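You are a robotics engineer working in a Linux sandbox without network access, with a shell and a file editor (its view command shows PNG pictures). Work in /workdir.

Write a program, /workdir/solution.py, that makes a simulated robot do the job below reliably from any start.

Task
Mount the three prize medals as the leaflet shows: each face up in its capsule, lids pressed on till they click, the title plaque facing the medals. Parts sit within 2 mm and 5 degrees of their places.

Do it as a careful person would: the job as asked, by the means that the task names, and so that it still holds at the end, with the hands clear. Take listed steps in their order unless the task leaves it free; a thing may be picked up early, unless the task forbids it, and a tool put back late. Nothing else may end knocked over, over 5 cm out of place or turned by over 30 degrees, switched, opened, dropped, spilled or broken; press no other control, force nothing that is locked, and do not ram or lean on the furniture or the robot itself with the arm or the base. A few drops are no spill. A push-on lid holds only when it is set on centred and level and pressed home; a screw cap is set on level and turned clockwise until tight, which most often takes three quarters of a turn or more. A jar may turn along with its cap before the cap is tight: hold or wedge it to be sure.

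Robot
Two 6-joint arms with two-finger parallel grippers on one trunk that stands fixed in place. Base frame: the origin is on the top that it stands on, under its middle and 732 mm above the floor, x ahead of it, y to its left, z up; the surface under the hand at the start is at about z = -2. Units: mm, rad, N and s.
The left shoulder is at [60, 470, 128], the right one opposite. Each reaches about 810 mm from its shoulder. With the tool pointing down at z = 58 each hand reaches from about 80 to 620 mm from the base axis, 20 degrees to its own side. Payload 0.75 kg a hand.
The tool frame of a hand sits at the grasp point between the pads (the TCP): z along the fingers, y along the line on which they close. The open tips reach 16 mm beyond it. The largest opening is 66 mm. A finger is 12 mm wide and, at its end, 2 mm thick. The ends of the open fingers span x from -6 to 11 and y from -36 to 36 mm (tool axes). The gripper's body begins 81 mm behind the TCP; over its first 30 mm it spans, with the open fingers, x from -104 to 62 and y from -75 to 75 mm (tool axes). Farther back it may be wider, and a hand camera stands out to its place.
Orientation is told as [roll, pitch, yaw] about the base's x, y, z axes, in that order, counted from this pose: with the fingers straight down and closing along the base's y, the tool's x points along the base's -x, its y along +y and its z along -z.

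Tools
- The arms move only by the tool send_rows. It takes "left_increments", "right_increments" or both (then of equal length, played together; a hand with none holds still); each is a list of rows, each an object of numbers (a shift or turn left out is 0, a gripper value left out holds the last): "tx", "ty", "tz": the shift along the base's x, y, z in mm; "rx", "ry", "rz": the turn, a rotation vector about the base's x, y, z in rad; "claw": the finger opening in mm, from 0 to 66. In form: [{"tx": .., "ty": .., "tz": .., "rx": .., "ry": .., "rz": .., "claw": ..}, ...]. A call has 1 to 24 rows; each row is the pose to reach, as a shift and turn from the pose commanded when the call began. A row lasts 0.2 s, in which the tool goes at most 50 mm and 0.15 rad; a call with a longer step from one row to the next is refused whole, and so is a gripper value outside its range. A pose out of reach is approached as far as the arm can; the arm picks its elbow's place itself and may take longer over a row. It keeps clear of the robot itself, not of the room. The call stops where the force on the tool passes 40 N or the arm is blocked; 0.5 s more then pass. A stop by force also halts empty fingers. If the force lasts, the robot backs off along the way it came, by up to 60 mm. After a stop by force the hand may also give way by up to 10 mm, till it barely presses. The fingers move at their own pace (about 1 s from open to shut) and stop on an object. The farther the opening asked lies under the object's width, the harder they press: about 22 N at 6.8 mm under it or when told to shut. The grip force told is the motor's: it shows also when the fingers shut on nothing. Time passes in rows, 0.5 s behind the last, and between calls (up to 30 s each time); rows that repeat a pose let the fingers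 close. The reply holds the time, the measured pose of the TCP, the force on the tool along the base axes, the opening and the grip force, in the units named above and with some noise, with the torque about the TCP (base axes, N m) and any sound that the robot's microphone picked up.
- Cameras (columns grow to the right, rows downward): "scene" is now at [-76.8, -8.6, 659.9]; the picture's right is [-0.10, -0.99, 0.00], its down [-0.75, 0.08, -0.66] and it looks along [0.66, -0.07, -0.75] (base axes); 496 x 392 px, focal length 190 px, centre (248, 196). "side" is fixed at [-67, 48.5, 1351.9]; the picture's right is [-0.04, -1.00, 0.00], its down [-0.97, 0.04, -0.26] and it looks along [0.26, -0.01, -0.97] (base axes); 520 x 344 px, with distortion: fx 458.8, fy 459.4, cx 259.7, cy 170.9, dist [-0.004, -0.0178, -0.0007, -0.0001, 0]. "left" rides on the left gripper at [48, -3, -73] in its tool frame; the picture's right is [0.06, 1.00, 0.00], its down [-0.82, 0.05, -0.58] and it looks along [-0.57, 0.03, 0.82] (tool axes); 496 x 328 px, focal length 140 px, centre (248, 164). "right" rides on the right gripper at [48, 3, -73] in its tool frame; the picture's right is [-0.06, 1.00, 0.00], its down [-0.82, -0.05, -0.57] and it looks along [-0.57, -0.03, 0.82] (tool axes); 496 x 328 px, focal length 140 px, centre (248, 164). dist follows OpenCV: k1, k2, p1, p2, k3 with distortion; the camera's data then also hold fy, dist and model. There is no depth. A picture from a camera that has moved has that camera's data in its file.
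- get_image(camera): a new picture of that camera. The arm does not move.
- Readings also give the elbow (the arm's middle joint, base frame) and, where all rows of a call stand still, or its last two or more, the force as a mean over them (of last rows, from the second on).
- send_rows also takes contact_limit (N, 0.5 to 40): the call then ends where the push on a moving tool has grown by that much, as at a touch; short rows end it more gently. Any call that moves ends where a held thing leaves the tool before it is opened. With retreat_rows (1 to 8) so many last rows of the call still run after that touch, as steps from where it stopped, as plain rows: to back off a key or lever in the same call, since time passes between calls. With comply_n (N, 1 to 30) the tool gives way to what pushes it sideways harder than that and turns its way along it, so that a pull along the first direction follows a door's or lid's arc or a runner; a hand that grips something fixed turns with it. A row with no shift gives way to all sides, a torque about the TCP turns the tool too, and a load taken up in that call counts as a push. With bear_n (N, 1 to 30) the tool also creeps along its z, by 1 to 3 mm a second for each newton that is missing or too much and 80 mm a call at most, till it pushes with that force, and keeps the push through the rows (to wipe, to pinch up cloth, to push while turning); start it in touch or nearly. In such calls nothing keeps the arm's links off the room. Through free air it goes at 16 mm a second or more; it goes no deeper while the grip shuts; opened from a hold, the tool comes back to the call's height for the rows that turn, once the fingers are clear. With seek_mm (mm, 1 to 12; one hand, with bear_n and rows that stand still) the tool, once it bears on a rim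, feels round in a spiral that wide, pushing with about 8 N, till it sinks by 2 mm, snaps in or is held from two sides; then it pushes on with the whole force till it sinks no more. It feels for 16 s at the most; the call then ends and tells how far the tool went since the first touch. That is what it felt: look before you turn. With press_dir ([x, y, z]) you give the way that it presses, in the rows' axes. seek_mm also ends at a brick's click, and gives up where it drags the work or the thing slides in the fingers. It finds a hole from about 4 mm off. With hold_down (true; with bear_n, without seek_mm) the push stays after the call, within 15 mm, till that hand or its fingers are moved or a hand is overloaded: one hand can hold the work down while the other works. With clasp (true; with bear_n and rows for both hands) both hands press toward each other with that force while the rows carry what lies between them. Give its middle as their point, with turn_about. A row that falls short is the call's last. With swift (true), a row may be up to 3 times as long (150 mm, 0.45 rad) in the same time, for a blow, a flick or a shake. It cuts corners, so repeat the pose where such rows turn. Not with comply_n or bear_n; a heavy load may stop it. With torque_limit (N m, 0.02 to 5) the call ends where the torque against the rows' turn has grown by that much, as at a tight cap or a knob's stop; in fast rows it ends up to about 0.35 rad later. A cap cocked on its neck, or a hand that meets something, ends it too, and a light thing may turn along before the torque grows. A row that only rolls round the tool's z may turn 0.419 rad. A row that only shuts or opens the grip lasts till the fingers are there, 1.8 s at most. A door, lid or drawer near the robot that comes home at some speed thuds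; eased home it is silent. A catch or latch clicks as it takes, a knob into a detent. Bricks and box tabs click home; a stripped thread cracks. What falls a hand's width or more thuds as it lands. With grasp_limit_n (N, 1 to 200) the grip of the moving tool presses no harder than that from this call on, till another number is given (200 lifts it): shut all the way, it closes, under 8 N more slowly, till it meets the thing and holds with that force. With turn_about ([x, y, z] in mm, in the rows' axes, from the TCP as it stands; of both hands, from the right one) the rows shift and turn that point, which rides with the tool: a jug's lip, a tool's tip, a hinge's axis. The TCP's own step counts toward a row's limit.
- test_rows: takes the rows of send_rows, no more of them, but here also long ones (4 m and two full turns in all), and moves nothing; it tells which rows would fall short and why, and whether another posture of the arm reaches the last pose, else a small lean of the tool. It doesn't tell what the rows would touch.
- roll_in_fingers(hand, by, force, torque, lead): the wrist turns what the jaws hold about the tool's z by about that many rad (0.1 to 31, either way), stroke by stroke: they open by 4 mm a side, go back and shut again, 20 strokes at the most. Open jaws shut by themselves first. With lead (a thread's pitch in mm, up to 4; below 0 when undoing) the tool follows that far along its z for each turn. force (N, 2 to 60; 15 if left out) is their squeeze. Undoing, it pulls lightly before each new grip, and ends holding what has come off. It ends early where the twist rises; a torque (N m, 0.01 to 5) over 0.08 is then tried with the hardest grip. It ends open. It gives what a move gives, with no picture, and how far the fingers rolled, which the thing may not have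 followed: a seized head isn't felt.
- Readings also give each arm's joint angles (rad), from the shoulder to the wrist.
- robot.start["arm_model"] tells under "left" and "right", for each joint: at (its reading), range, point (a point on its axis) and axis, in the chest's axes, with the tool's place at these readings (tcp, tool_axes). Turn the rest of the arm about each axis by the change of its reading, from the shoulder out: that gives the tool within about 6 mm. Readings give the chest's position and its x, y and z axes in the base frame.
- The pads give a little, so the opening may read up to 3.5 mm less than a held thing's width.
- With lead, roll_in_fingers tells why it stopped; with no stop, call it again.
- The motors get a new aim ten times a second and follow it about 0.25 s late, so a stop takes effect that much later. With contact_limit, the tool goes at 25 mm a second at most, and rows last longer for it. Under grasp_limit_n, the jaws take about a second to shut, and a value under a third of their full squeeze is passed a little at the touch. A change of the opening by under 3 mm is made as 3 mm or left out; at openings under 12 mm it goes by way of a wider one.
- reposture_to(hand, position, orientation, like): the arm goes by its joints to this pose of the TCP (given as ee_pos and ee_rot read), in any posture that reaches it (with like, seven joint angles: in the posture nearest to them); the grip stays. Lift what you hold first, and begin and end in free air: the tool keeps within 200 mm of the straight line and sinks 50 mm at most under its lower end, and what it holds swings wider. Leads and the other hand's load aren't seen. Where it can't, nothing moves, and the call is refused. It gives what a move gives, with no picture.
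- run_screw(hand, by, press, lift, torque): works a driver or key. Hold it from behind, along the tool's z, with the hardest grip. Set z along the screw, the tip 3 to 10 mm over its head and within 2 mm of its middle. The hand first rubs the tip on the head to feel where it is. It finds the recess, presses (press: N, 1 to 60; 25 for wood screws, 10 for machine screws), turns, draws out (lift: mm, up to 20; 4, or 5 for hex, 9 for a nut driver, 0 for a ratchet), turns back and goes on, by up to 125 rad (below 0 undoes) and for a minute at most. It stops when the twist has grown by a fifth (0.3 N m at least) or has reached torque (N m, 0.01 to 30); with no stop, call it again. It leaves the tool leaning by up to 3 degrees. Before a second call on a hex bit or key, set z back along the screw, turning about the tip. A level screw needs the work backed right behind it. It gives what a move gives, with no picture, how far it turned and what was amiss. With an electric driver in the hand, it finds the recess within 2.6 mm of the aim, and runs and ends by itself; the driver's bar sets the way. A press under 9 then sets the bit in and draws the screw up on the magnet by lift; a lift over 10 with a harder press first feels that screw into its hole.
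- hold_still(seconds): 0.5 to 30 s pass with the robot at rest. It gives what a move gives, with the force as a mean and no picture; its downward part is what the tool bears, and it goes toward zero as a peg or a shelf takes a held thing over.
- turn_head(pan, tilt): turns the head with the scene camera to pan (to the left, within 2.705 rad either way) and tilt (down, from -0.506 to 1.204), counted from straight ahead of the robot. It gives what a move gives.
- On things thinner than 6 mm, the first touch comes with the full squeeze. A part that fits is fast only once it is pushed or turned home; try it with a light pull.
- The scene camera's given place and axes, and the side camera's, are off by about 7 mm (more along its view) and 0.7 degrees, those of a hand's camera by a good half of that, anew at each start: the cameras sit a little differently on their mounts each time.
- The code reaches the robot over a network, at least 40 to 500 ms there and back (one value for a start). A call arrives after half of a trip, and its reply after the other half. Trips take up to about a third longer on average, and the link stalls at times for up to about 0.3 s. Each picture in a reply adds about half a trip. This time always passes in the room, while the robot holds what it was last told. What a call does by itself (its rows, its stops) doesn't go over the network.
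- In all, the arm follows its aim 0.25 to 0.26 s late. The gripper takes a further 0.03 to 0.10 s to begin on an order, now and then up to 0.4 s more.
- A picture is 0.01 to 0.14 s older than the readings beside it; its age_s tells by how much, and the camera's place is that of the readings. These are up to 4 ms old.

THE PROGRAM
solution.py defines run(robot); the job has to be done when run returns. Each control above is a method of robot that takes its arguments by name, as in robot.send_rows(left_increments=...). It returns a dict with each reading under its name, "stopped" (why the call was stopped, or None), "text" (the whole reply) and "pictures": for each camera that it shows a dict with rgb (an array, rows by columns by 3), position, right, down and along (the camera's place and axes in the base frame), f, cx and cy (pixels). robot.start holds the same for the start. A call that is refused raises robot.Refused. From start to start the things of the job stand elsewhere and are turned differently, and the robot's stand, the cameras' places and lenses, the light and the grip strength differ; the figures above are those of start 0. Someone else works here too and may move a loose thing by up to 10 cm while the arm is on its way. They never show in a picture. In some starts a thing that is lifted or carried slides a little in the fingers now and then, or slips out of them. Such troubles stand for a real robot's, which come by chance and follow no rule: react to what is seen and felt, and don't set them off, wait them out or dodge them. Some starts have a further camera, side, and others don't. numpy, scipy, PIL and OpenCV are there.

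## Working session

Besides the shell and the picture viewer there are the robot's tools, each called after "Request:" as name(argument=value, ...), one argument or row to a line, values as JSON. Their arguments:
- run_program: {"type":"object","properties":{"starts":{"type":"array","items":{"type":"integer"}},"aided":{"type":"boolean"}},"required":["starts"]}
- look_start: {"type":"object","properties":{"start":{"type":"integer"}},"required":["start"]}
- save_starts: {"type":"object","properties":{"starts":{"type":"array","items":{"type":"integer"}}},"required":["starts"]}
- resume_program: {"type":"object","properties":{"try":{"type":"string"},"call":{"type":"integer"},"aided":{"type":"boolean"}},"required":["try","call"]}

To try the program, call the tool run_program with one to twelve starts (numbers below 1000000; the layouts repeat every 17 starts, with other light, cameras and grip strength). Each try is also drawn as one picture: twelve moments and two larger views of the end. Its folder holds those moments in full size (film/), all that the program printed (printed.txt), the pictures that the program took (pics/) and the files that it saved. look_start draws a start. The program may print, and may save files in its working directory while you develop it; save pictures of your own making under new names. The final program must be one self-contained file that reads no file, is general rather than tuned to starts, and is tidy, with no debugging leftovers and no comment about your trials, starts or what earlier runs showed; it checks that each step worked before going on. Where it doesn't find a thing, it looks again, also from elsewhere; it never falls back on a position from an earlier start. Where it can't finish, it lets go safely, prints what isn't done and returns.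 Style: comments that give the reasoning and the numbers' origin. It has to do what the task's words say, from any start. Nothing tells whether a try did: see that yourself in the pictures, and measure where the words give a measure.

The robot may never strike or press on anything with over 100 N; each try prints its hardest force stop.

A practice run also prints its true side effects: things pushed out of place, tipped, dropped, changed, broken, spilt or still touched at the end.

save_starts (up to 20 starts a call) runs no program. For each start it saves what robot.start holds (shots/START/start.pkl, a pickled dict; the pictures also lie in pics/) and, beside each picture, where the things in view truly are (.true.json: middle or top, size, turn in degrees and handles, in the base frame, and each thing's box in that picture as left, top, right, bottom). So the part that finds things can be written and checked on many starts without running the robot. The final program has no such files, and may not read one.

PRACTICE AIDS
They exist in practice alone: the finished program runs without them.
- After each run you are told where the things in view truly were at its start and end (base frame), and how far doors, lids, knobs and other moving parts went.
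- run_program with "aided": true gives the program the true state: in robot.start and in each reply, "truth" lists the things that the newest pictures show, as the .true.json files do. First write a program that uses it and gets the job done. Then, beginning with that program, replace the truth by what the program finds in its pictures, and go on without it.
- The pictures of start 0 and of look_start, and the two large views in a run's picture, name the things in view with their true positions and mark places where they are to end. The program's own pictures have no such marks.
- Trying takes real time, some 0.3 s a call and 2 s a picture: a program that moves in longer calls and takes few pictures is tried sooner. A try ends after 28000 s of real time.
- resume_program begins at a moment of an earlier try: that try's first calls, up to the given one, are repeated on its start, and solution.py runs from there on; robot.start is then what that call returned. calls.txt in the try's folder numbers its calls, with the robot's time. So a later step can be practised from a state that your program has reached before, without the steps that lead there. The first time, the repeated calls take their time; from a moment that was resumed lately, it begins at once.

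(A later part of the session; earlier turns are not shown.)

```bash
cd /workdir && mkdir -p old/v5 && cp p?_*.py old/v5/; python3 res.py 022 | uniq -f1 | head -80; grep -h -E "  turn|  face" runs/022*/notes.txt | awk '{print $2,$3,$4,$5,$NF}' | cut -c1-40 | paste - - - | head -40
```

```text
start6 388c l z16/28/27 t0/0/0 y+0 | s z16/28/27 t0/0/0 y-1 | m z16/28/27 t0/0/0 y-1 | P z16 t0 y+0
       117 TROUBLE large medal row 15 (right hand): the held thing left the tool; the commanded pose is now
start11 441c l z16/27/26 t0/0/0 y+1 | s z16/27/26 t0/0/0 y+2 | m z16/27/26 t0/0/0 y-1 | P z15 t0 y+0
       75 TROUBLE small cup it is not where it was')
start12 464c l z16/27/26 t0/0/0 y+1 | s z16/27/26 t0/0/0 y+0 | m z16/27/26 t0/0/0 y+0 | P z15 t0 y+0
start13 457c l z16/27/26 t0/0/0 y+0 | s z16/27/26 t0/0/0 y+1 | m z16/27/26 t0/0/0 y+1 | P z15 t0 y+0
start14 417c l z16/27/26 t0/0/0 y+1 | s z16/27/26 t0/0/0 y+1 | m z16/27/26 t0/0/0 y-1 | P z15 t0 y+0
start16 474c l z16/28/27 t0/0/0 y-2 | s z16/28/27 t0/0/0 y+1 | m z16/28/27 t0/0/0 y+1 | P z16 t0 y+0
face 0 0.7284538 0.5058081 y1	face 2 0.7136603 0.5031281 y2	face -1 0.85913676 0.6192236 y-1
face 1 0.7894691 0.5359717 y1	face -1 0.85308254 0.62032115 y0	face 4 0.8260306 0.5870652 y4
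turn 4.00 50.10 -1.63 t0	face 0 0.82605094 0.5930769 y0	face -3 0.81170505 0.56994486 y-3
turn -3.00 56.90 0.77 t0	face 0 0.7838248 0.5531793 y0	face 1 0.49536973 0.4297524 y1
face 1 0.5968996 0.52163416 y1	face 4 0.861922 0.612509 y4	turn 4.00 50.40 0.45 t0
face 0 0.8647244 0.63810563 y1	face 1 0.78795224 0.5631946 y1	face 1 0.56295127 0.52468854 y1
face 73 0.30747923 0.3029877 y1	face 1 0.55154437 0.49298063 y1	face -2 0.9158921 0.67191607 y-1
face -2 0.8082872 0.52589715 y-2	face -4 0.7794151 0.5903133 y-4	turn -4.00 42.80 -0.14 t0
face 1 0.84143347 0.6259803 y1	face -3 0.8461882 0.5740473 y-3	turn -3.00 49.80 -0.65 t0
face 1 0.807957 0.57258666 y1	face 5 0.75165856 0.5655963 y5	turn 5.00 57.20 -3.12 t0
face 0 0.781298 0.52450305 y0	face 0 0.718282 0.58191425 y-1	face -1 0.83122134 0.6314697 y-1
```

Request:
run_program(
  starts=[100,101,102,103,104,105,106,107,108,109,110,111],
  aided=true,
)

```text
start 100: the program ran to its end; ended at 812 s after 490 calls; force stops 0; side effects: none; picture: runs/023_start100/film.png
truly, at the start (base frame, mm): small capsule cup middle [399.0, 243.0, 18.0], turned -88.0 degrees; bronze prize medal middle [351.0, -71.0, 25.0], turned -96.0 degrees; large capsule cup middle [280.0, 95.0, 22.0], turned 82.0 degrees; gold prize medal middle [341.0, -161.0, 25.0], turned -96.0 degrees; medium capsule cup middle [322.0, 176.0, 22.0], turned 71.0 degrees; silver prize medal middle [361.0, 23.0, 25.0], turned -96.0 degrees; title plaque middle [398.0, 140.0, 30.0], turned -96.0 degrees; small capsule lid middle [326.0, -251.0, 18.0], turned -71.0 degrees; large capsule lid middle [148.0, -344.0, 18.0], turned 175.0 degrees; medium capsule lid middle [324.0, -365.0, 18.0], turned 56.0 degrees; medal stand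 middle [242.0, -59.0, 27.0], turned -96.0 degrees; medal board middle [286.0, -64.0, 12.0], turned -96.0 degrees; sleeve heat sealer bar middle [597.0, 248.0, 96.0], turned to -0.0 degrees (shut 0.0, open 24.0); sleeve heat sealer middle [586.0, 250.0, 38.0], turned -96.0 degrees; medal leaflet middle [528.0, -125.0, 132.0], turned -95.0 degrees; library seal press lever middle [314.0, 512.0, 132.0], turned to -0.0 degrees (shut 0.0, open 26.0)
truly, at the end (base frame, mm): small capsule cup middle [239.0, 18.0, 38.0], turned 150.0 degrees; bronze prize medal middle [239.0, 17.0, 44.0], turned -97.0 degrees; large capsule cup middle [231.0, -57.0, 38.0], turned 69.0 degrees; gold prize medal middle [230.0, -58.0, 44.0], turned -96.0 degrees; medium capsule cup middle [223.0, -136.0, 38.0], turned 14.0 degrees; silver prize medal middle [223.0, -136.0, 44.0], turned -96.0 degrees; title plaque middle [280.0, -62.0, 46.0], turned -96.0 degrees; small capsule lid middle [239.0, 18.0, 45.0], turned -41.0 degrees; large capsule lid middle [231.0, -57.0, 45.0], turned -170.0 degrees; medium capsule lid middle [223.0, -136.0, 45.0], turned 66.0 degrees; library seal press lever middle [314.0, 512.0, 132.0], turned to -0.0 degrees (shut 0.0, open 26.0); library seal press seal die middle [341.0, 509.0, 58.0], slid to -0.0 (shut 0.0, open 16.0); postage printer print key middle [495.0, -455.0, 130.0], slid to -0.0 (shut 0.0, open 3.0); library seal press middle [341.0, 509.0, 50.0], turned -96.0 degrees; numbering press knob middle [207.0, -634.0, 75.0], turned to -0.0 degrees (shut 0.0, open 18.0); postage printer middle [508.0, -456.0, 62.0], turned -96.0 degrees
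truly, parts that move: sleeve heat sealer bar turns from 0 (shut) to 24 (open) degrees: -0 at the start, -0 to -0 on the way, -0 at the end; library seal press lever turns from 0 (shut) to 26 (open) degrees: -0 at the start, -0 to -0 on the way, -0 at the end; library seal press seal die slides from 0 (shut) to 16 (open) mm: -0 at the start, -0 to -0 on the way, -0 at the end; postage printer print key slides from 0 (shut) to 3 (open) mm: -0 at the start, -0 to -0 on the way, -0 at the end; numbering press knob turns from 0 (shut) to 18 (open) degrees: -0 at the start, -0 to -0 on the way, -0 at the end; hole punch lever turns from 0 (shut) to 20 (open) degrees: -0 at the start, -0 to -0 on the way, -0 at the end; desk right top drawer slides from 0 (shut) to 360 (open) mm: 30.3 at the start, 30.3 to 30.3 on the way, 30.3 at the end
All three medals and the plaque are mounted.

start 101: the program ran to its end; ended at 811 s after 507 calls; force stops 0; side effects: none; picture: runs/023_start101/film.png
truly, at the start (base frame, mm): small capsule cup middle [146.0, 311.0, 14.0], turned -157.0 degrees; bronze prize medal middle [374.0, 68.0, 21.0], turned -83.0 degrees; large capsule cup middle [245.0, 244.0, 18.0], turned 100.0 degrees; gold prize medal middle [385.0, -21.0, 21.0], turned -83.0 degrees; medium capsule cup middle [295.0, 364.0, 18.0], turned -118.0 degrees; silver prize medal middle [363.0, 162.0, 21.0], turned -83.0 degrees; title plaque middle [372.0, 284.0, 26.0], turned -83.0 degrees; small capsule lid middle [390.0, -177.0, 14.0], turned 45.0 degrees; large capsule lid middle [243.0, -228.0, 14.0], turned 119.0 degrees; medium capsule lid middle [310.0, -124.0, 14.0], turned 99.0 degrees; numbering press knob middle [363.0, -512.0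, 71.0], turned to -0.0 degrees (shut 0.0, open 18.0); numbering press middle [367.0, -512.0, 39.0], turned -83.0 degrees; library seal press lever middle [206.0, 627.0, 128.0], turned to -0.0 degrees (shut 0.0, open 26.0); library seal press seal die middle [232.0, 630.0, 55.0], slid to -0.0 (shut 0.0, open 16.0); sleeve heat sealer bar middle [541.0, 436.0, 92.0], turned to -0.0 degrees (shut 0.0, open 24.0); postage printer print key middle [603.0, -272.0, 126.0], slid to -0.0 (shut 0.0, open 3.0)
truly, at the end (base frame, mm): small capsule cup middle [246.0, 130.0, 34.0], turned -179.0 degrees; bronze prize medal middle [245.0, 130.0, 40.0], turned -83.0 degrees; large capsule cup middle [255.0, 54.0, 34.0], turned 76.0 degrees; gold prize medal middle [254.0, 54.0, 40.0], turned -83.0 degrees; medium capsule cup middle [264.0, -23.0, 34.0], turned -159.0 degrees; silver prize medal middle [264.0, -23.0, 40.0], turned -84.0 degrees; title plaque middle [304.0, 59.0, 42.0], turned -83.0 degrees; small capsule lid middle [246.0, 130.0, 41.0], turned 105.0 degrees; large capsule lid middle [255.0, 54.0, 41.0], turned 126.0 degrees; medium capsule lid middle [264.0, -23.0, 41.0], turned 116.0 degrees; numbering press knob middle [363.0, -512.0, 71.0], turned to -0.0 degrees (shut 0.0, open 18.0); library seal press lever middle [206.0, 627.0, 128.0], turned to -0.0 degrees (shut 0.0, open 26.0); numbering press middle [367.0, -512.0, 39.0], turned -83.0 degrees; library seal press seal die middle [232.0, 630.0, 55.0], slid to -0.0 (shut 0.0, open 16.0); sleeve heat sealer bar middle [541.0, 436.0, 92.0], turned to -0.0 degrees (shut 0.0, open 24.0); library seal press middle [232.0, 630.0, 46.0], turned -83.0 degrees
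truly, parts that move: numbering press knob turns from 0 (shut) to 18 (open) degrees: -0 at the start, -0 to -0 on the way, -0 at the end; library seal press lever turns from 0 (shut) to 26 (open) degrees: -0 at the start, -0 to -0 on the way, -0 at the end; library seal press seal die slides from 0 (shut) to 16 (open) mm: -0 at the start, -0 to -0 on the way, -0 at the end; sleeve heat sealer bar turns from 0 (shut) to 24 (open) degrees: -0 at the start, -0 to -0 on the way, -0 at the end; postage printer print key slides from 0 (shut) to 3 (open) mm: -0 at the start, -0 to -0 on the way, -0 at the end; desk right top drawer slides from 0 (shut) to 360 (open) mm: 0 at the start, 0 to 0 on the way, 0 at the end
All three medals and the plaque are mounted.

start 102: the program ran to its end; ended at 634 s after 417 calls; force stops 0; side effects: none; picture: runs/023_start102/film.png
truly, at the start (base frame, mm): small capsule cup middle [248.0, 296.0, 20.0], turned -15.0 degrees; bronze prize medal middle [383.0, 2.0, 23.0], turned -96.0 degrees; large capsule cup middle [267.0, 190.0, 20.0], turned -96.0 degrees; gold prize medal middle [374.0, -87.0, 23.0], turned -96.0 degrees; medium capsule cup middle [316.0, 295.0, 20.0], turned -161.0 degrees; silver prize medal middle [393.0, 97.0, 23.0], turned -96.0 degrees; title plaque middle [428.0, 214.0, 28.0], turned -96.0 degrees; small capsule lid middle [381.0, -193.0, 16.0], turned 84.0 degrees; large capsule lid middle [161.0, -301.0, 10.0], turned -45.0 degrees; medium capsule lid middle [169.0, -154.0, 13.0], turned -169.0 degrees; medal stand middle [274.0, 13.0, 25.0], turned -96.0 degrees; medal board middle [319.0, 9.0, 10.0], turned -96.0 degrees; library seal press lever middle [342.0, 584.0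, 130.0], turned to -0.0 degrees (shut 0.0, open 26.0); sleeve heat sealer bar middle [627.0, 324.0, 94.0], turned to -0.0 degrees (shut 0.0, open 24.0); library seal press seal die middle [369.0, 582.0, 56.0], slid to -0.0 (shut 0.0, open 16.0); sleeve heat sealer middle [616.0, 325.0, 36.0], turned -96.0 degrees
truly, at the end (base frame, mm): small capsule cup middle [271.0, 91.0, 36.0], turned -37.0 degrees; bronze prize medal middle [271.0, 91.0, 42.0], turned -96.0 degrees; large capsule cup middle [263.0, 15.0, 36.0], turned -140.0 degrees; gold prize medal middle [262.0, 14.0, 42.0], turned -95.0 degrees; medium capsule cup middle [255.0, -63.0, 36.0], turned 166.0 degrees; silver prize medal middle [254.0, -63.0, 42.0], turned -97.0 degrees; title plaque middle [312.0, 11.0, 44.0], turned -96.0 degrees; small capsule lid middle [271.0, 91.0, 43.0], turned 102.0 degrees; large capsule lid middle [263.0, 15.0, 43.0], turned -35.0 degrees; medium capsule lid middle [255.0, -63.0, 43.0], turned 123.0 degrees; library seal press lever middle [342.0, 584.0, 130.0], turned to -0.0 degrees (shut 0.0, open 26.0); numbering press knob middle [244.0, -562.0, 73.0], turned to -0.0 degrees (shut 0.0, open 18.0); library seal press seal die middle [369.0, 582.0, 56.0], slid to -0.0 (shut 0.0, open 16.0); numbering press middle [248.0, -562.0, 41.0], turned -96.0 degrees; postage printer print key middle [531.0, -380.0, 128.0], slid to -0.0 (shut 0.0, open 3.0); library seal press middle [369.0, 582.0, 48.0], turned -96.0 degrees
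truly, parts that move: library seal press lever turns from 0 (shut) to 26 (open) degrees: -0 at the start, -0 to -0 on the way, -0 at the end; sleeve heat sealer bar turns from 0 (shut) to 24 (open) degrees: -0 at the start, -0 to -0 on the way, -0 at the end; library seal press seal die slides from 0 (shut) to 16 (open) mm: -0 at the start, -0 to -0 on the way, -0 at the end; numbering press knob turns from 0 (shut) to 18 (open) degrees: -0 at the start, -0 to -0 on the way, -0 at the end; postage printer print key slides from 0 (shut) to 3 (open) mm: -0 at the start, -0 to -0 on the way, -0 at the end; desk right top drawer slides from 0 (shut) to 360 (open) mm: 0 at the start, 0 to 0 on the way, 0 at the end
All three medals and the plaque are mounted.

start 103: the program ran to its end; ended at 783 s after 547 calls; force stops 0; side effects: none; picture: runs/023_start103/film.png
truly, at the start (base frame, mm): small capsule cup middle [173.0, 211.0, 6.0], turned -27.0 degrees; bronze prize medal middle [371.0, -68.0, 16.0], turned -92.0 degrees; large capsule cup middle [331.0, 191.0, 13.0], turned -10.0 degrees; gold prize medal middle [368.0, -158.0, 16.0], turned -92.0 degrees; medium capsule cup middle [253.0, 256.0, 9.0], turned -89.0 degrees; silver prize medal middle [374.0, 27.0, 16.0], turned -92.0 degrees; title plaque middle [401.0, 146.0, 21.0], turned -92.0 degrees; small capsule lid middle [332.0, -234.0, 9.0], turned 131.0 degrees; large capsule lid middle [204.0, -383.0, 6.0], turned 56.0 degrees; medium capsule lid middle [170.0, -241.0, 7.0], turned 43.0 degrees; postage printer print key middle [546.0, -439.0, 121.0], slid to -0.0 (shut 0.0, open 3.0); sleeve heat sealer bar middle [591.0, 270.0, 87.0], turned to -0.0 degrees (shut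 0.0, open 24.0); postage printer middle [558.0, -439.0, 53.0], turned -92.0 degrees; numbering press knob middle [273.0, -640.0, 66.0], turned to -0.0 degrees (shut 0.0, open 18.0); sleeve heat sealer middle [580.0, 271.0, 29.0], turned -92.0 degrees; library seal press lever middle [288.0, 510.0, 124.0], turned to -0.0 degrees (shut 0.0, open 26.0)
truly, at the end (base frame, mm): small capsule cup middle [253.0, 13.0, 29.0], turned 32.0 degrees; bronze prize medal middle [253.0, 12.0, 35.0], turned -93.0 degrees; large capsule cup middle [251.0, -64.0, 29.0], turned -35.0 degrees; gold prize medal middle [250.0, -64.0, 35.0], turned -89.0 degrees; medium capsule cup middle [248.0, -142.0, 29.0], turned -102.0 degrees; silver prize medal middle [248.0, -143.0, 35.0], turned -91.0 degrees; title plaque middle [299.0, -64.0, 37.0], turned -92.0 degrees; small capsule lid middle [253.0, 13.0, 36.0], turned 157.0 degrees; large capsule lid middle [251.0, -64.0, 37.0], turned 143.0 degrees; medium capsule lid middle [248.0, -142.0, 36.0], turned -43.0 degrees; library seal press lever middle [288.0, 510.0, 124.0], turned to -0.0 degrees (shut 0.0, open 26.0); library seal press seal die middle [315.0, 509.0, 50.0], slid to -0.0 (shut 0.0, open 16.0); library seal press middle [315.0, 509.0, 41.0], turned -92.0 degrees; numbering press knob middle [273.0, -640.0, 66.0], turned to -0.0 degrees (shut 0.0, open 18.0); postage printer print key middle [546.0, -439.0, 121.0], slid to -0.0 (shut 0.0, open 3.0); hole punch lever middle [299.0, 700.0, 66.0], turned to -0.0 degrees (shut 0.0, open 20.0)
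truly, parts that move: postage printer print key slides from 0 (shut) to 3 (open) mm: -0 at the start, -0 to -0 on the way, -0 at the end; sleeve heat sealer bar turns from 0 (shut) to 24 (open) degrees: -0 at the start, -0 to -0 on the way, -0 at the end; numbering press knob turns from 0 (shut) to 18 (open) degrees: -0 at the start, -0 to -0 on the way, -0 at the end; library seal press lever turns from 0 (shut) to 26 (open) degrees: -0 at the start, -0 to -0 on the way, -0 at the end; library seal press seal die slides from 0 (shut) to 16 (open) mm: -0 at the start, -0 to -0 on the way, -0 at the end; hole punch lever turns from 0 (shut) to 20 (open) degrees: -0 at the start, -0 to -0 on the way, -0 at the end; coin counting bank zero key slides from 0 (shut) to 3 (open) mm: -0 at the start, -0 to -0 on the way, -0 at the end; desk right top drawer slides from 0 (shut) to 360 (open) mm: 0 at the start, 0 to 0 on the way, 0 at the end
large lid: it is not to be found
Not done: large lid, large capsule

start 104: the program ran to its end; ended at 613 s after 409 calls; force stops 0; side effects: none; picture: runs/023_start104/film.png
truly, at the start (base frame, mm): small capsule cup middle [228.0, 273.0, 13.0], turned 105.0 degrees; bronze prize medal middle [366.0, 5.0, 16.0], turned -94.0 degrees; large capsule cup middle [315.0, 286.0, 13.0], turned -2.0 degrees; gold prize medal middle [361.0, -85.0, 16.0], turned -94.0 degrees; medium capsule cup middle [458.0, 245.0, 7.0], turned 172.0 degrees; silver prize medal middle [372.0, 100.0, 16.0], turned -94.0 degrees; title plaque middle [402.0, 218.0, 20.0], turned -94.0 degrees; small capsule lid middle [359.0, -220.0, 9.0], turned 61.0 degrees; large capsule lid middle [226.0, -302.0, 7.0], turned 83.0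 degrees; medium capsule lid middle [158.0, -167.0, 6.0], turned 179.0 degrees; postage printer print key middle [529.0, -371.0, 120.0], slid to -0.0 (shut 0.0, open 3.0); numbering press knob middle [250.0, -564.0, 65.0], turned to -0.0 degrees (shut 0.0, open 18.0); postage printer middle [542.0, -371.0, 53.0], turned -94.0 degrees; postcard bundle middle [551.0, -597.0, 45.0], turned -113.0 degrees; postcard bundle middle [541.0, -587.0, 23.0], turned -87.0 degrees; numbering press middle [254.0, -564.0, 33.0], turned -94.0 degrees
truly, at the end (base frame, mm): small capsule cup middle [250.0, 90.0, 29.0], turned 89.0 degrees; bronze prize medal middle [250.0, 90.0, 34.0], turned -92.0 degrees; large capsule cup middle [245.0, 13.0, 29.0], turned -35.0 degrees; gold prize medal middle [245.0, 13.0, 34.0], turned -94.0 degrees; medium capsule cup middle [241.0, -65.0, 29.0], turned 97.0 degrees; silver prize medal middle [241.0, -65.0, 34.0], turned -95.0 degrees; title plaque middle [295.0, 11.0, 36.0], turned -94.0 degrees; small capsule lid middle [250.0, 90.0, 35.0], turned 92.0 degrees; large capsule lid middle [245.0, 13.0, 35.0], turned 163.0 degrees; medium capsule lid middle [241.0, -65.0, 35.0], turned 130.0 degrees; library seal press lever middle [301.0, 585.0, 123.0], turned to -0.0 degrees (shut 0.0, open 26.0); numbering press knob middle [250.0, -564.0, 65.0], turned to -0.0 degrees (shut 0.0, open 18.0); library seal press seal die middle [328.0, 584.0, 49.0], slid to -0.0 (shut 0.0, open 16.0); postage printer print key middle [529.0, -371.0, 120.0], slid to -0.0 (shut 0.0, open 3.0); numbering press middle [254.0, -564.0, 33.0], turned -94.0 degrees; library seal press middle [328.0, 584.0, 40.0], turned -94.0 degrees
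truly, parts that move: postage printer print key slides from 0 (shut) to 3 (open) mm: -0 at the start, -0 to -0 on the way, -0 at the end; numbering press knob turns from 0 (shut) to 18 (open) degrees: -0 at the start, -0 to -0 on the way, -0 at the end; library seal press lever turns from 0 (shut) to 26 (open) degrees: -0 at the start, -0 to -0 on the way, -0 at the end; library seal press seal die slides from 0 (shut) to 16 (open) mm: -0 at the start, -0 to -0 on the way, -0 at the end; sleeve heat sealer bar turns from 0 (shut) to 24 (open) degrees: -0 at the start, -0 to -0 on the way, -0 at the end; desk right top drawer slides from 0 (shut) to 360 (open) mm: 0 at the start, 0 to 0 on the way, 0 at the end
All three medals and the plaque are mounted.

start 105: the program ran to its end; ended at 710 s after 468 calls; force stops 0; side effects: none; picture: runs/023_start105/film.png
truly, at the start (base frame, mm): small capsule cup middle [418.0, 278.0, 9.0], turned 48.0 degrees; bronze prize medal middle [366.0, 32.0, 18.0], turned -85.0 degrees; large capsule cup middle [298.0, 247.0, 15.0], turned 95.0 degrees; gold prize medal middle [373.0, -58.0, 18.0], turned -85.0 degrees; medium capsule cup middle [326.0, 335.0, 15.0], turned -46.0 degrees; silver prize medal middle [358.0, 127.0, 18.0], turned -85.0 degrees; title plaque middle [371.0, 248.0, 23.0], turned -85.0 degrees; small capsule lid middle [411.0, -169.0, 11.0], turned -179.0 degrees; large capsule lid middle [215.0, -286.0, 8.0], turned 76.0 degrees; medium capsule lid middle [311.0, -292.0, 8.0], turned 14.0 degrees; medal stand middle [256.0, 23.0, 20.0], turned -85.0 degrees; medal board middle [301.0, 27.0, 5.0], turned -85.0 degrees; sleeve heat sealer bar middle [547.0, 393.0, 89.0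], turned to -0.0 degrees (shut 0.0, open 24.0); library seal press lever middle [219.0, 597.0, 125.0], turned to -0.0 degrees (shut 0.0, open 26.0); medal leaflet middle [573.0, 33.0, 125.0], turned -82.0 degrees; sleeve heat sealer middle [536.0, 392.0, 31.0], turned -85.0 degrees
truly, at the end (base frame, mm): small capsule cup middle [239.0, 99.0, 31.0], turned -9.0 degrees; bronze prize medal middle [239.0, 99.0, 37.0], turned -86.0 degrees; large capsule cup middle [245.0, 22.0, 31.0], turned 72.0 degrees; gold prize medal middle [244.0, 22.0, 37.0], turned -86.0 degrees; medium capsule cup middle [252.0, -54.0, 31.0], turned -89.0 degrees; silver prize medal middle [252.0, -54.0, 37.0], turned -86.0 degrees; title plaque middle [294.0, 27.0, 39.0], turned -85.0 degrees; small capsule lid middle [239.0, 99.0, 38.0], turned -162.0 degrees; large capsule lid middle [245.0, 22.0, 38.0], turned 108.0 degrees; medium capsule lid middle [252.0, -54.0, 38.0], turned 123.0 degrees; library seal press lever middle [219.0, 597.0, 125.0], turned to -0.0 degrees (shut 0.0, open 26.0); numbering press knob middle [332.0, -548.0, 68.0], turned to -0.0 degrees (shut 0.0, open 18.0); library seal press seal die middle [246.0, 599.0, 51.0], slid to -0.0 (shut 0.0, open 16.0); numbering press middle [336.0, -547.0, 36.0], turned -85.0 degrees; library seal press middle [246.0, 599.0, 43.0], turned -85.0 degrees; sleeve heat sealer bar middle [547.0, 393.0, 89.0], turned to -0.0 degrees (shut 0.0, open 24.0)
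truly, parts that move: sleeve heat sealer bar turns from 0 (shut) to 24 (open) degrees: -0 at the start, -0 to -0 on the way, -0 at the end; library seal press lever turns from 0 (shut) to 26 (open) degrees: -0 at the start, -0 to -0 on the way, -0 at the end; library seal press seal die slides from 0 (shut) to 16 (open) mm: -0 at the start, -0 to -0 on the way, -0 at the end; numbering press knob turns from 0 (shut) to 18 (open) degrees: -0 at the start, -0 to -0 on the way, -0 at the end; postage printer print key slides from 0 (shut) to 3 (open) mm: -0 at the start, -0 to -0 on the way, -0 at the end; desk right top drawer slides from 0 (shut) to 360 (open) mm: 66.8 at the start, 66.8 to 66.8 on the way, 66.8 at the end
All three medals and the plaque are mounted.

start 106: the program ran to its end; ended at 806 s after 453 calls; force stops 0; side effects: none; picture: runs/023_start106/film.png
truly, at the start (base frame, mm): small capsule cup middle [447.0, 216.0, 21.0], turned -8.0 degrees; bronze prize medal middle [383.0, -4.0, 24.0], turned -91.0 degrees; large capsule cup middle [300.0, 188.0, 21.0], turned 31.0 degrees; gold prize medal middle [381.0, -94.0, 24.0], turned -91.0 degrees; medium capsule cup middle [328.0, 267.0, 21.0], turned -106.0 degrees; silver prize medal middle [386.0, 91.0, 24.0], turned -91.0 degrees; title plaque middle [412.0, 210.0, 28.0], turned -91.0 degrees; small capsule lid middle [405.0, -198.0, 17.0], turned 82.0 degrees; large capsule lid middle [265.0, -308.0, 17.0], turned -89.0 degrees; medium capsule lid middle [173.0, -177.0, 11.0], turned -148.0 degrees; medal stand middle [273.0, -2.0, 25.0], turned -91.0 degrees; medal board middle [318.0, -3.0, 10.0], turned -91.0 degrees; medal leaflet middle [586.0,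 -49.0, 131.0], turned -95.0 degrees; sleeve heat sealer bar middle [601.0, 335.0, 95.0], turned to -0.0 degrees (shut 0.0, open 24.0); library seal press lever middle [297.0, 573.0, 131.0], turned to -0.0 degrees (shut 0.0, open 26.0); sleeve heat sealer middle [590.0, 335.0, 36.0], turned -91.0 degrees
truly, at the end (base frame, mm): small capsule cup middle [265.0, 76.0, 37.0], turned -107.0 degrees; bronze prize medal middle [264.0, 76.0, 42.0], turned -92.0 degrees; large capsule cup middle [262.0, -1.0, 37.0], turned 12.0 degrees; gold prize medal middle [262.0, -1.0, 42.0], turned -92.0 degrees; medium capsule cup middle [260.0, -78.0, 37.0], turned -137.0 degrees; silver prize medal middle [260.0, -79.0, 42.0], turned -92.0 degrees; title plaque middle [312.0, -2.0, 44.0], turned -91.0 degrees; small capsule lid middle [265.0, 76.0, 43.0], turned 90.0 degrees; large capsule lid middle [262.0, -1.0, 43.0], turned -59.0 degrees; medium capsule lid middle [260.0, -78.0, 43.0], turned 176.0 degrees; library seal press lever middle [297.0, 573.0, 131.0], turned to -0.0 degrees (shut 0.0, open 26.0); numbering press knob middle [288.0, -577.0, 73.0], turned to -0.0 degrees (shut 0.0, open 18.0); library seal press seal die middle [324.0, 572.0, 57.0], slid to -0.0 (shut 0.0, open 16.0); library seal press middle [324.0, 572.0, 48.0], turned -91.0 degrees; numbering press middle [292.0, -577.0, 41.0], turned -91.0 degrees; postage printer print key middle [560.0, -374.0, 128.0], slid to -0.0 (shut 0.0, open 3.0)
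truly, parts that move: sleeve heat sealer bar turns from 0 (shut) to 24 (open) degrees: -0 at the start, -0 to -0 on the way, -0 at the end; library seal press lever turns from 0 (shut) to 26 (open) degrees: -0 at the start, -0 to -0 on the way, -0 at the end; library seal press seal die slides from 0 (shut) to 16 (open) mm: -0 at the start, -0 to -0 on the way, -0 at the end; numbering press knob turns from 0 (shut) to 18 (open) degrees: -0 at the start, -0 to -0 on the way, -0 at the end; postage printer print key slides from 0 (shut) to 3 (open) mm: -0 at the start, -0 to -0 on the way, -0 at the end; desk right top drawer slides from 0 (shut) to 360 (open) mm: 0 at the start, 0 to 0 on the way, 0 at the end
All three medals and the plaque are mounted.

start 107: the program ran to its end; ended at 923 s after 537 calls; force stops 0; side effects: none; picture: runs/023_start107/film.png
truly, at the start (base frame, mm): small capsule cup middle [232.0, 197.0, 20.0], turned 96.0 degrees; bronze prize medal middle [400.0, -93.0, 23.0], turned -90.0 degrees; large capsule cup middle [254.0, 124.0, 20.0], turned -170.0 degrees; gold prize medal middle [400.0, -183.0, 23.0], turned -90.0 degrees; medium capsule cup middle [415.0, 206.0, 20.0], turned -2.0 degrees; silver prize medal middle [399.0, 2.0, 23.0], turned -90.0 degrees; title plaque middle [421.0, 123.0, 27.0], turned -90.0 degrees; small capsule lid middle [392.0, -343.0, 16.0], turned -51.0 degrees; large capsule lid middle [245.0, -370.0, 16.0], turned 61.0 degrees; medium capsule lid middle [266.0, -266.0, 16.0], turned -90.0 degrees; medal stand middle [290.0, -93.0, 24.0], turned -90.0 degrees; medal board middle [335.0, -93.0, 9.0], turned -90.0 degrees; library seal press lever middle [294.0,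 482.0, 130.0], turned to -0.0 degrees (shut 0.0, open 26.0); library seal press seal die middle [321.0, 482.0, 56.0], slid to -0.0 (shut 0.0, open 16.0); medal leaflet middle [596.0, -158.0, 130.0], turned -88.0 degrees; sleeve heat sealer bar middle [606.0, 254.0, 93.0], turned to -0.0 degrees (shut 0.0, open 24.0)
truly, at the end (base frame, mm): small capsule cup middle [278.0, -16.0, 36.0], turned 86.0 degrees; bronze prize medal middle [278.0, -16.0, 41.0], turned -87.0 degrees; large capsule cup middle [278.0, -94.0, 36.0], turned -179.0 degrees; gold prize medal middle [278.0, -94.0, 41.0], turned -90.0 degrees; medium capsule cup middle [280.0, -170.0, 36.0], turned -69.0 degrees; silver prize medal middle [280.0, -171.0, 41.0], turned -92.0 degrees; title plaque middle [328.0, -92.0, 43.0], turned -89.0 degrees; small capsule lid middle [278.0, -16.0, 42.0], turned -8.0 degrees; large capsule lid middle [278.0, -94.0, 42.0], turned 92.0 degrees; medium capsule lid middle [280.0, -171.0, 42.0], turned -79.0 degrees; library seal press lever middle [294.0, 482.0, 130.0], turned to -0.0 degrees (shut 0.0, open 26.0); library seal press seal die middle [321.0, 482.0, 56.0], slid to -0.0 (shut 0.0, open 16.0); library seal press middle [321.0, 482.0, 47.0], turned -90.0 degrees; numbering press knob middle [324.0, -668.0, 72.0], turned to -0.0 degrees (shut 0.0, open 18.0); hole punch lever middle [297.0, 672.0, 72.0], turned to -0.0 degrees (shut 0.0, open 20.0); postage printer print key middle [589.0, -456.0, 127.0], slid to -0.0 (shut 0.0, open 3.0)
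truly, parts that move: library seal press lever turns from 0 (shut) to 26 (open) degrees: -0 at the start, -0 to -0 on the way, -0 at the end; library seal press seal die slides from 0 (shut) to 16 (open) mm: -0 at the start, -0 to -0 on the way, -0 at the end; sleeve heat sealer bar turns from 0 (shut) to 24 (open) degrees: -0 at the start, -0 to -0 on the way, -0 at the end; hole punch lever turns from 0 (shut) to 20 (open) degrees: -0 at the start, -0 to -0 on the way, -0 at the end; numbering press knob turns from 0 (shut) to 18 (open) degrees: -0 at the start, -0 to -0 on the way, -0 at the end; postage printer print key slides from 0 (shut) to 3 (open) mm: -0 at the start, -0 to -0 on the way, -0 at the end
All three medals and the plaque are mounted.

start 108: the program ran to its end; ended at 748 s after 431 calls; force stops 0; side effects: none; picture: runs/023_start108/film.png
truly, at the start (base frame, mm): small capsule cup middle [287.0, 221.0, 17.0], turned 75.0 degrees; bronze prize medal middle [398.0, -2.0, 20.0], turned -95.0 degrees; large capsule cup middle [362.0, 283.0, 17.0], turned 108.0 degrees; gold prize medal middle [389.0, -92.0, 20.0], turned -95.0 degrees; medium capsule cup middle [456.0, 297.0, 17.0], turned 98.0 degrees; silver prize medal middle [407.0, 92.0, 20.0], turned -95.0 degrees; title plaque middle [441.0, 209.0, 25.0], turned -95.0 degrees; small capsule lid middle [414.0, -204.0, 13.0], turned 114.0 degrees; large capsule lid middle [262.0, -341.0, -1.0], turned 96.0 degrees; medium capsule lid middle [216.0, -156.0, 13.0], turned 141.0 degrees; medal stand middle [288.0, 8.0, 22.0], turned -95.0 degrees; medal board middle [333.0, 4.0, 7.0], turned -95.0 degrees; medal leaflet middle [592.0, -28.0, 127.0],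 turned -99.0 degrees; library seal press lever middle [352.0, 580.0, 128.0], turned to -0.0 degrees (shut 0.0, open 26.0); sleeve heat sealer bar middle [639.0, 321.0, 91.0], turned to -0.0 degrees (shut 0.0, open 24.0); sleeve heat sealer middle [628.0, 322.0, 33.0], turned -95.0 degrees
truly, at the end (base frame, mm): small capsule cup middle [285.0, 86.0, 33.0], turned 32.0 degrees; bronze prize medal middle [285.0, 86.0, 39.0], turned -95.0 degrees; large capsule cup middle [277.0, 9.0, 33.0], turned 80.0 degrees; gold prize medal middle [278.0, 10.0, 39.0], turned -93.0 degrees; medium capsule cup middle [270.0, -69.0, 33.0], turned 66.0 degrees; silver prize medal middle [270.0, -69.0, 39.0], turned -98.0 degrees; title plaque middle [327.0, 6.0, 41.0], turned -95.0 degrees; small capsule lid middle [285.0, 86.0, 40.0], turned 145.0 degrees; large capsule lid middle [277.0, 9.0, 40.0], turned 126.0 degrees; medium capsule lid middle [270.0, -69.0, 40.0], turned 140.0 degrees; library seal press lever middle [352.0, 580.0, 128.0], turned to -0.0 degrees (shut 0.0, open 26.0); numbering press knob middle [263.0, -567.0, 70.0], turned to -0.0 degrees (shut 0.0, open 18.0); library seal press seal die middle [379.0, 577.0, 54.0], slid to -0.0 (shut 0.0, open 16.0); numbering press middle [267.0, -567.0, 38.0], turned -95.0 degrees; library seal press middle [379.0, 577.0, 45.0], turned -95.0 degrees; postage printer print key middle [548.0, -383.0, 125.0], slid to -0.0 (shut 0.0, open 3.0)
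truly, parts that move: library seal press lever turns from 0 (shut) to 26 (open) degrees: -0 at the start, -0 to -0 on the way, -0 at the end; sleeve heat sealer bar turns from 0 (shut) to 24 (open) degrees: -0 at the start, -0 to -0 on the way, -0 at the end; library seal press seal die slides from 0 (shut) to 16 (open) mm: -0 at the start, -0 to -0 on the way, -0 at the end; numbering press knob turns from 0 (shut) to 18 (open) degrees: -0 at the start, -0 to -0 on the way, -0 at the end; postage printer print key slides from 0 (shut) to 3 (open) mm: -0 at the start, -0 to -0 on the way, -0 at the end; desk right top drawer slides from 0 (shut) to 360 (open) mm: 54.6 at the start, 54.6 to 54.6 on the way, 54.6 at the end
All three medals and the plaque are mounted.

start 109: the program ran to its end; ended at 634 s after 422 calls; force stops 0; side effects: none; picture: runs/023_start109/film.png
truly, at the start (base frame, mm): small capsule cup middle [250.0, 349.0, 20.0], turned -164.0 degrees; bronze prize medal middle [378.0, 68.0, 23.0], turned -86.0 degrees; large capsule cup middle [182.0, 324.0, 20.0], turned -20.0 degrees; gold prize medal middle [384.0, -22.0, 23.0], turned -86.0 degrees; medium capsule cup middle [174.0, -17.0, 13.0], turned -6.0 degrees; silver prize medal middle [371.0, 163.0, 23.0], turned -86.0 degrees; title plaque middle [385.0, 284.0, 28.0], turned -86.0 degrees; small capsule lid middle [406.0, -151.0, 16.0], turned 166.0 degrees; large capsule lid middle [172.0, -173.0, 2.0], turned 85.0 degrees; medium capsule lid middle [367.0, -236.0, 16.0], turned -64.0 degrees; numbering press knob middle [340.0, -512.0, 73.0], turned to -0.0 degrees (shut 0.0, open 18.0); numbering press middle [343.0, -511.0, 41.0], turned -86.0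 degrees; postage printer print key middle [590.0, -283.0, 128.0], slid to -0.0 (shut 0.0, open 3.0); postcard bundle middle [642.0, -505.0, 53.0], turned -105.0 degrees; postcard bundle middle [630.0, -495.0, 31.0], turned -79.0 degrees; postcard bundle middle [636.0, -500.0, 9.0], turned -96.0 degrees
truly, at the end (base frame, mm): small capsule cup middle [252.0, 135.0, 36.0], turned 169.0 degrees; bronze prize medal middle [252.0, 135.0, 42.0], turned -84.0 degrees; large capsule cup middle [258.0, 59.0, 36.0], turned -3.0 degrees; gold prize medal middle [257.0, 59.0, 42.0], turned -85.0 degrees; medium capsule cup middle [263.0, -18.0, 36.0], turned -41.0 degrees; silver prize medal middle [262.0, -19.0, 42.0], turned -87.0 degrees; title plaque middle [307.0, 63.0, 44.0], turned -86.0 degrees; small capsule lid middle [252.0, 135.0, 43.0], turned -151.0 degrees; large capsule lid middle [258.0, 59.0, 43.0], turned 115.0 degrees; medium capsule lid middle [263.0, -18.0, 43.0], turned -36.0 degrees; numbering press knob middle [340.0, -512.0, 73.0], turned to -0.0 degrees (shut 0.0, open 18.0); library seal press lever middle [235.0, 634.0, 130.0], turned to -0.0 degrees (shut 0.0, open 26.0); numbering press middle [343.0, -511.0, 41.0], turned -86.0 degrees; library seal press seal die middle [262.0, 636.0, 56.0], slid to -0.0 (shut 0.0, open 16.0); library seal press middle [262.0, 636.0, 48.0], turned -86.0 degrees; sleeve heat sealer bar middle [562.0, 427.0, 94.0], turned to -0.0 degrees (shut 0.0, open 24.0)
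truly, parts that move: numbering press knob turns from 0 (shut) to 18 (open) degrees: -0 at the start, -0 to -0 on the way, -0 at the end; postage printer print key slides from 0 (shut) to 3 (open) mm: -0 at the start, -0 to -0 on the way, -0 at the end; library seal press lever turns from 0 (shut) to 26 (open) degrees: -0 at the start, -0 to -0 on the way, -0 at the end; library seal press seal die slides from 0 (shut) to 16 (open) mm: -0 at the start, -0 to -0 on the way, -0 at the end; sleeve heat sealer bar turns from 0 (shut) to 24 (open) degrees: -0 at the start, -0 to -0 on the way, -0 at the end; desk right top drawer slides from 0 (shut) to 360 (open) mm: 0 at the start, 0 to 0 on the way, 0 at the end
All three medals and the plaque are mounted.

start 110: the program ran to its end; ended at 874 s after 506 calls; force stops 0; side effects: none; picture: runs/023_start110/film.png
truly, at the start (base frame, mm): small capsule cup middle [299.0, 266.0, 21.0], turned -138.0 degrees; bronze prize medal middle [396.0, -46.0, 24.0], turned -97.0 degrees; large capsule cup middle [384.0, 256.0, 21.0], turned 108.0 degrees; gold prize medal middle [385.0, -136.0, 24.0], turned -97.0 degrees; medium capsule cup middle [221.0, 254.0, 14.0], turned -160.0 degrees; silver prize medal middle [407.0, 48.0, 24.0], turned -97.0 degrees; title plaque middle [444.0, 164.0, 28.0], turned -97.0 degrees; small capsule lid middle [369.0, -269.0, 17.0], turned 97.0 degrees; large capsule lid middle [206.0, -357.0, 11.0], turned 15.0 degrees; medium capsule lid middle [254.0, -215.0, 17.0], turned -55.0 degrees; medal stand middle [287.0, -33.0, 25.0], turned -97.0 degrees; medal board middle [331.0, -39.0, 10.0], turned -97.0 degrees; library seal press lever middle [363.0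, 537.0, 131.0], turned to -0.0 degrees (shut 0.0, open 26.0); medal leaflet middle [591.0, -79.0, 131.0], turned -92.0 degrees; library seal press seal die middle [390.0, 533.0, 57.0], slid to -0.0 (shut 0.0, open 16.0); sleeve heat sealer bar middle [644.0, 272.0, 95.0], turned to -0.0 degrees (shut 0.0, open 24.0)
truly, at the end (base frame, mm): small capsule cup middle [285.0, 43.0, 37.0], turned -167.0 degrees; bronze prize medal middle [285.0, 43.0, 42.0], turned -97.0 degrees; large capsule cup middle [276.0, -32.0, 37.0], turned 57.0 degrees; gold prize medal middle [276.0, -32.0, 42.0], turned -98.0 degrees; medium capsule cup middle [267.0, -109.0, 37.0], turned 130.0 degrees; silver prize medal middle [267.0, -110.0, 42.0], turned -97.0 degrees; title plaque middle [325.0, -37.0, 44.0], turned -96.0 degrees; small capsule lid middle [285.0, 43.0, 44.0], turned 132.0 degrees; large capsule lid middle [276.0, -32.0, 44.0], turned 73.0 degrees; medium capsule lid middle [267.0, -109.0, 44.0], turned -44.0 degrees; library seal press lever middle [363.0, 537.0, 131.0], turned to -0.0 degrees (shut 0.0, open 26.0); library seal press seal die middle [390.0, 533.0, 57.0], slid to -0.0 (shut 0.0, open 16.0); numbering press knob middle [249.0, -608.0, 73.0], turned to -0.0 degrees (shut 0.0, open 18.0); library seal press middle [390.0, 533.0, 48.0], turned -97.0 degrees; postage printer print key middle [538.0, -431.0, 129.0], slid to -0.0 (shut 0.0, open 3.0); numbering press middle [253.0, -608.0, 41.0], turned -97.0 degrees
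truly, parts that move: library seal press lever turns from 0 (shut) to 26 (open) degrees: -0 at the start, -0 to -0 on the way, -0 at the end; library seal press seal die slides from 0 (shut) to 16 (open) mm: -0 at the start, -0 to -0 on the way, -0 at the end; sleeve heat sealer bar turns from 0 (shut) to 24 (open) degrees: -0 at the start, -0 to -0 on the way, -0 at the end; numbering press knob turns from 0 (shut) to 18 (open) degrees: -0 at the start, -0 to -0 on the way, -0 at the end; postage printer print key slides from 0 (shut) to 3 (open) mm: -0 at the start, -0 to -0 on the way, -0 at the end; hole punch lever turns from 0 (shut) to 20 (open) degrees: -0 at the start, -0 to -0 on the way, -0 at the end; desk right top drawer slides from 0 (shut) to 360 (open) mm: 0 at the start, 0 to 0 on the way, 0 at the end
All three medals and the plaque are mounted.

start 111: the program ran to its end; ended at 849 s after 593 calls; force stops 0; side effects: none; picture: runs/023_start111/film.png
truly, at the start (base frame, mm): small capsule cup middle [183.0, 197.0, 14.0], turned 136.0 degrees; bronze prize medal middle [348.0, -84.0, 17.0], turned -89.0 degrees; large capsule cup middle [232.0, 111.0, 14.0], turned 7.0 degrees; gold prize medal middle [350.0, -174.0, 17.0], turned -89.0 degrees; medium capsule cup middle [283.0, 196.0, 14.0], turned 112.0 degrees; silver prize medal middle [347.0, 11.0, 17.0], turned -89.0 degrees; title plaque middle [368.0, 132.0, 21.0], turned -89.0 degrees; small capsule lid middle [356.0, -247.0, 10.0], turned 125.0 degrees; large capsule lid middle [210.0, -414.0, 4.0], turned 170.0 degrees; medium capsule lid middle [296.0, -374.0, 10.0], turned -173.0 degrees; postage printer print key middle [540.0, -446.0, 121.0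], slid to -0.0 (shut 0.0, open 3.0); postage printer middle [553.0, -445.0, 54.0], turned -89.0 degrees; numbering press knob middle [278.0, -660.0, 66.0], turned to -0.0 degrees (shut 0.0, open 18.0); sleeve heat sealer bar middle [552.0, 265.0, 88.0], turned to -0.0 degrees (shut 0.0, open 24.0); numbering press middle [281.0, -660.0, 34.0], turned -89.0 degrees; postage printer plug middle [710.0, -523.0, 121.0], turned -89.0 degrees
truly, at the end (base frame, mm): small capsule cup middle [226.0, -10.0, 30.0], turned 134.0 degrees; bronze prize medal middle [225.0, -10.0, 35.0], turned -90.0 degrees; large capsule cup middle [228.0, -86.0, 30.0], turned -3.0 degrees; gold prize medal middle [227.0, -85.0, 35.0], turned -89.0 degrees; medium capsule cup middle [229.0, -164.0, 30.0], turned 66.0 degrees; silver prize medal middle [229.0, -165.0, 35.0], turned -88.0 degrees; title plaque middle [277.0, -84.0, 37.0], turned -89.0 degrees; small capsule lid middle [226.0, -10.0, 36.0], turned 158.0 degrees; large capsule lid middle [228.0, -86.0, 36.0], turned -121.0 degrees; medium capsule lid middle [229.0, -164.0, 36.0], turned -121.0 degrees; library seal press lever middle [241.0, 478.0, 124.0], turned to -0.0 degrees (shut 0.0, open 26.0); library seal press seal die middle [267.0, 484.0, 50.0], slid to -0.0 (shut 0.0, open 16.0); library seal press middle [267.0, 484.0, 41.0], turned -77.0 degrees; postage printer print key middle [540.0, -446.0, 121.0], slid to -0.0 (shut 0.0, open 3.0); coin counting bank zero key middle [475.0, 548.0, 71.0], slid to -0.0 (shut 0.0, open 3.0); numbering press knob middle [278.0, -660.0, 66.0], turned to -0.0 degrees (shut 0.0, open 18.0)
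truly, parts that move: postage printer print key slides from 0 (shut) to 3 (open) mm: -0 at the start, -0 to -0 on the way, -0 at the end; numbering press knob turns from 0 (shut) to 18 (open) degrees: -0 at the start, -0 to -0 on the way, -0 at the end; sleeve heat sealer bar turns from 0 (shut) to 24 (open) degrees: -0 at the start, -0 to -0 on the way, -0 at the end; library seal press lever turns from 0 (shut) to 26 (open) degrees: -0 at the start, -0 to -0 on the way, -0 at the end; library seal press seal die slides from 0 (shut) to 16 (open) mm: -0 at the start, -0 to -0 on the way, -0 at the end; coin counting bank zero key slides from 0 (shut) to 3 (open) mm: -0 at the start, -0 to -0 on the way, -0 at the end; desk right top drawer slides from 0 (shut) to 360 (open) mm: 50.6 at the start, 50.6 to 50.6 on the way, 50.6 at the end
All three medals and the plaque are mounted.
```

```bash
cd /workdir && python3 res.py 023 | uniq -f1 | head -80
```

```text
start100 490c l z16/28/27 t0/0/0 y+0 | s z16/28/27 t0/0/0 y-1 | m z16/28/27 t0/0/0 y+0 | P z16 t0 y+0
start101 507c l z16/28/27 t0/0/0 y+0 | s z16/28/27 t0/0/0 y+0 | m z16/28/27 t0/0/0 y-1 | P z16 t0 y+0
start102 417c l z16/28/27 t0/0/0 y+1 | s z16/28/27 t0/0/0 y+0 | m z16/28/27 t0/0/0 y-1 | P z16 t0 y+0
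       27 TROUBLE large cup it is not where it was')
start103 547c l z16/28/28 t0/0/0 y+3 | s z16/28/27 t0/0/0 y-1 | m z16/28/27 t0/0/0 y+1 | P z16 t0 y+0
       298 TROUBLE large lid row 1 (right hand): the held thing left the tool; the commanded pose is now th
       350 HOPELESS large lid Hopeless('it is not to be found')
       480 TROUBLE title plaque row 5 (left hand): the held thing left the tool; the commanded pose is now 
start104 409c l z16/27/26 t0/0/0 y+0 | s z16/27/26 t0/0/0 y+2 | m z16/27/26 t0/0/0 y-1 | P z15 t0 y+0
start105 468c l z16/28/27 t0/0/0 y-1 | s z16/28/27 t0/0/0 y-1 | m z16/28/27 t0/0/0 y-1 | P z16 t0 y+0
       75 TROUBLE small cup it does not show between the fingers')
start106 453c l z16/27/26 t0/0/0 y-1 | s z16/27/26 t0/0/0 y-1 | m z16/27/26 t0/0/0 y-1 | P z15 t0 y+0
       159 TROUBLE small medal row 12 (left hand): the held thing left the tool; the commanded pose is now 
start107 537c l z16/27/26 t0/0/0 y+0 | s z16/27/26 t0/0/0 y+3 | m z16/27/26 t0/0/0 y-2 | P z15 t0 y+1
       37 TROUBLE large cup row 15 (left hand): the held thing left the tool; the commanded pose is now the
start108 431c l z16/28/27 t0/0/0 y+2 | s z16/28/27 t0/0/0 y+0 | m z16/28/27 t0/0/0 y-3 | P z16 t0 y+0
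       55 TROUBLE small cup it is not where it was')
start109 422c l z16/28/27 t0/0/0 y+1 | s z16/28/27 t0/0/0 y+2 | m z16/28/27 t0/0/0 y-1 | P z16 t0 y+0
       36 TROUBLE large cup row 5 (left hand): the held thing left the tool; the commanded pose is now the 
start110 506c l z16/27/27 t0/0/0 y-1 | s z16/27/27 t0/0/0 y+0 | m z16/27/27 t0/0/0 y+0 | P z15 t0 y+1
start111 593c l z16/27/26 t0/0/0 y+0 | s z16/27/26 t0/0/0 y-1 | m z16/27/26 t0/0/0 y+1 | P z15 t0 y+0
       272 TROUBLE medium medal row 3 (right hand): the held thing left the tool; the commanded pose is now
```

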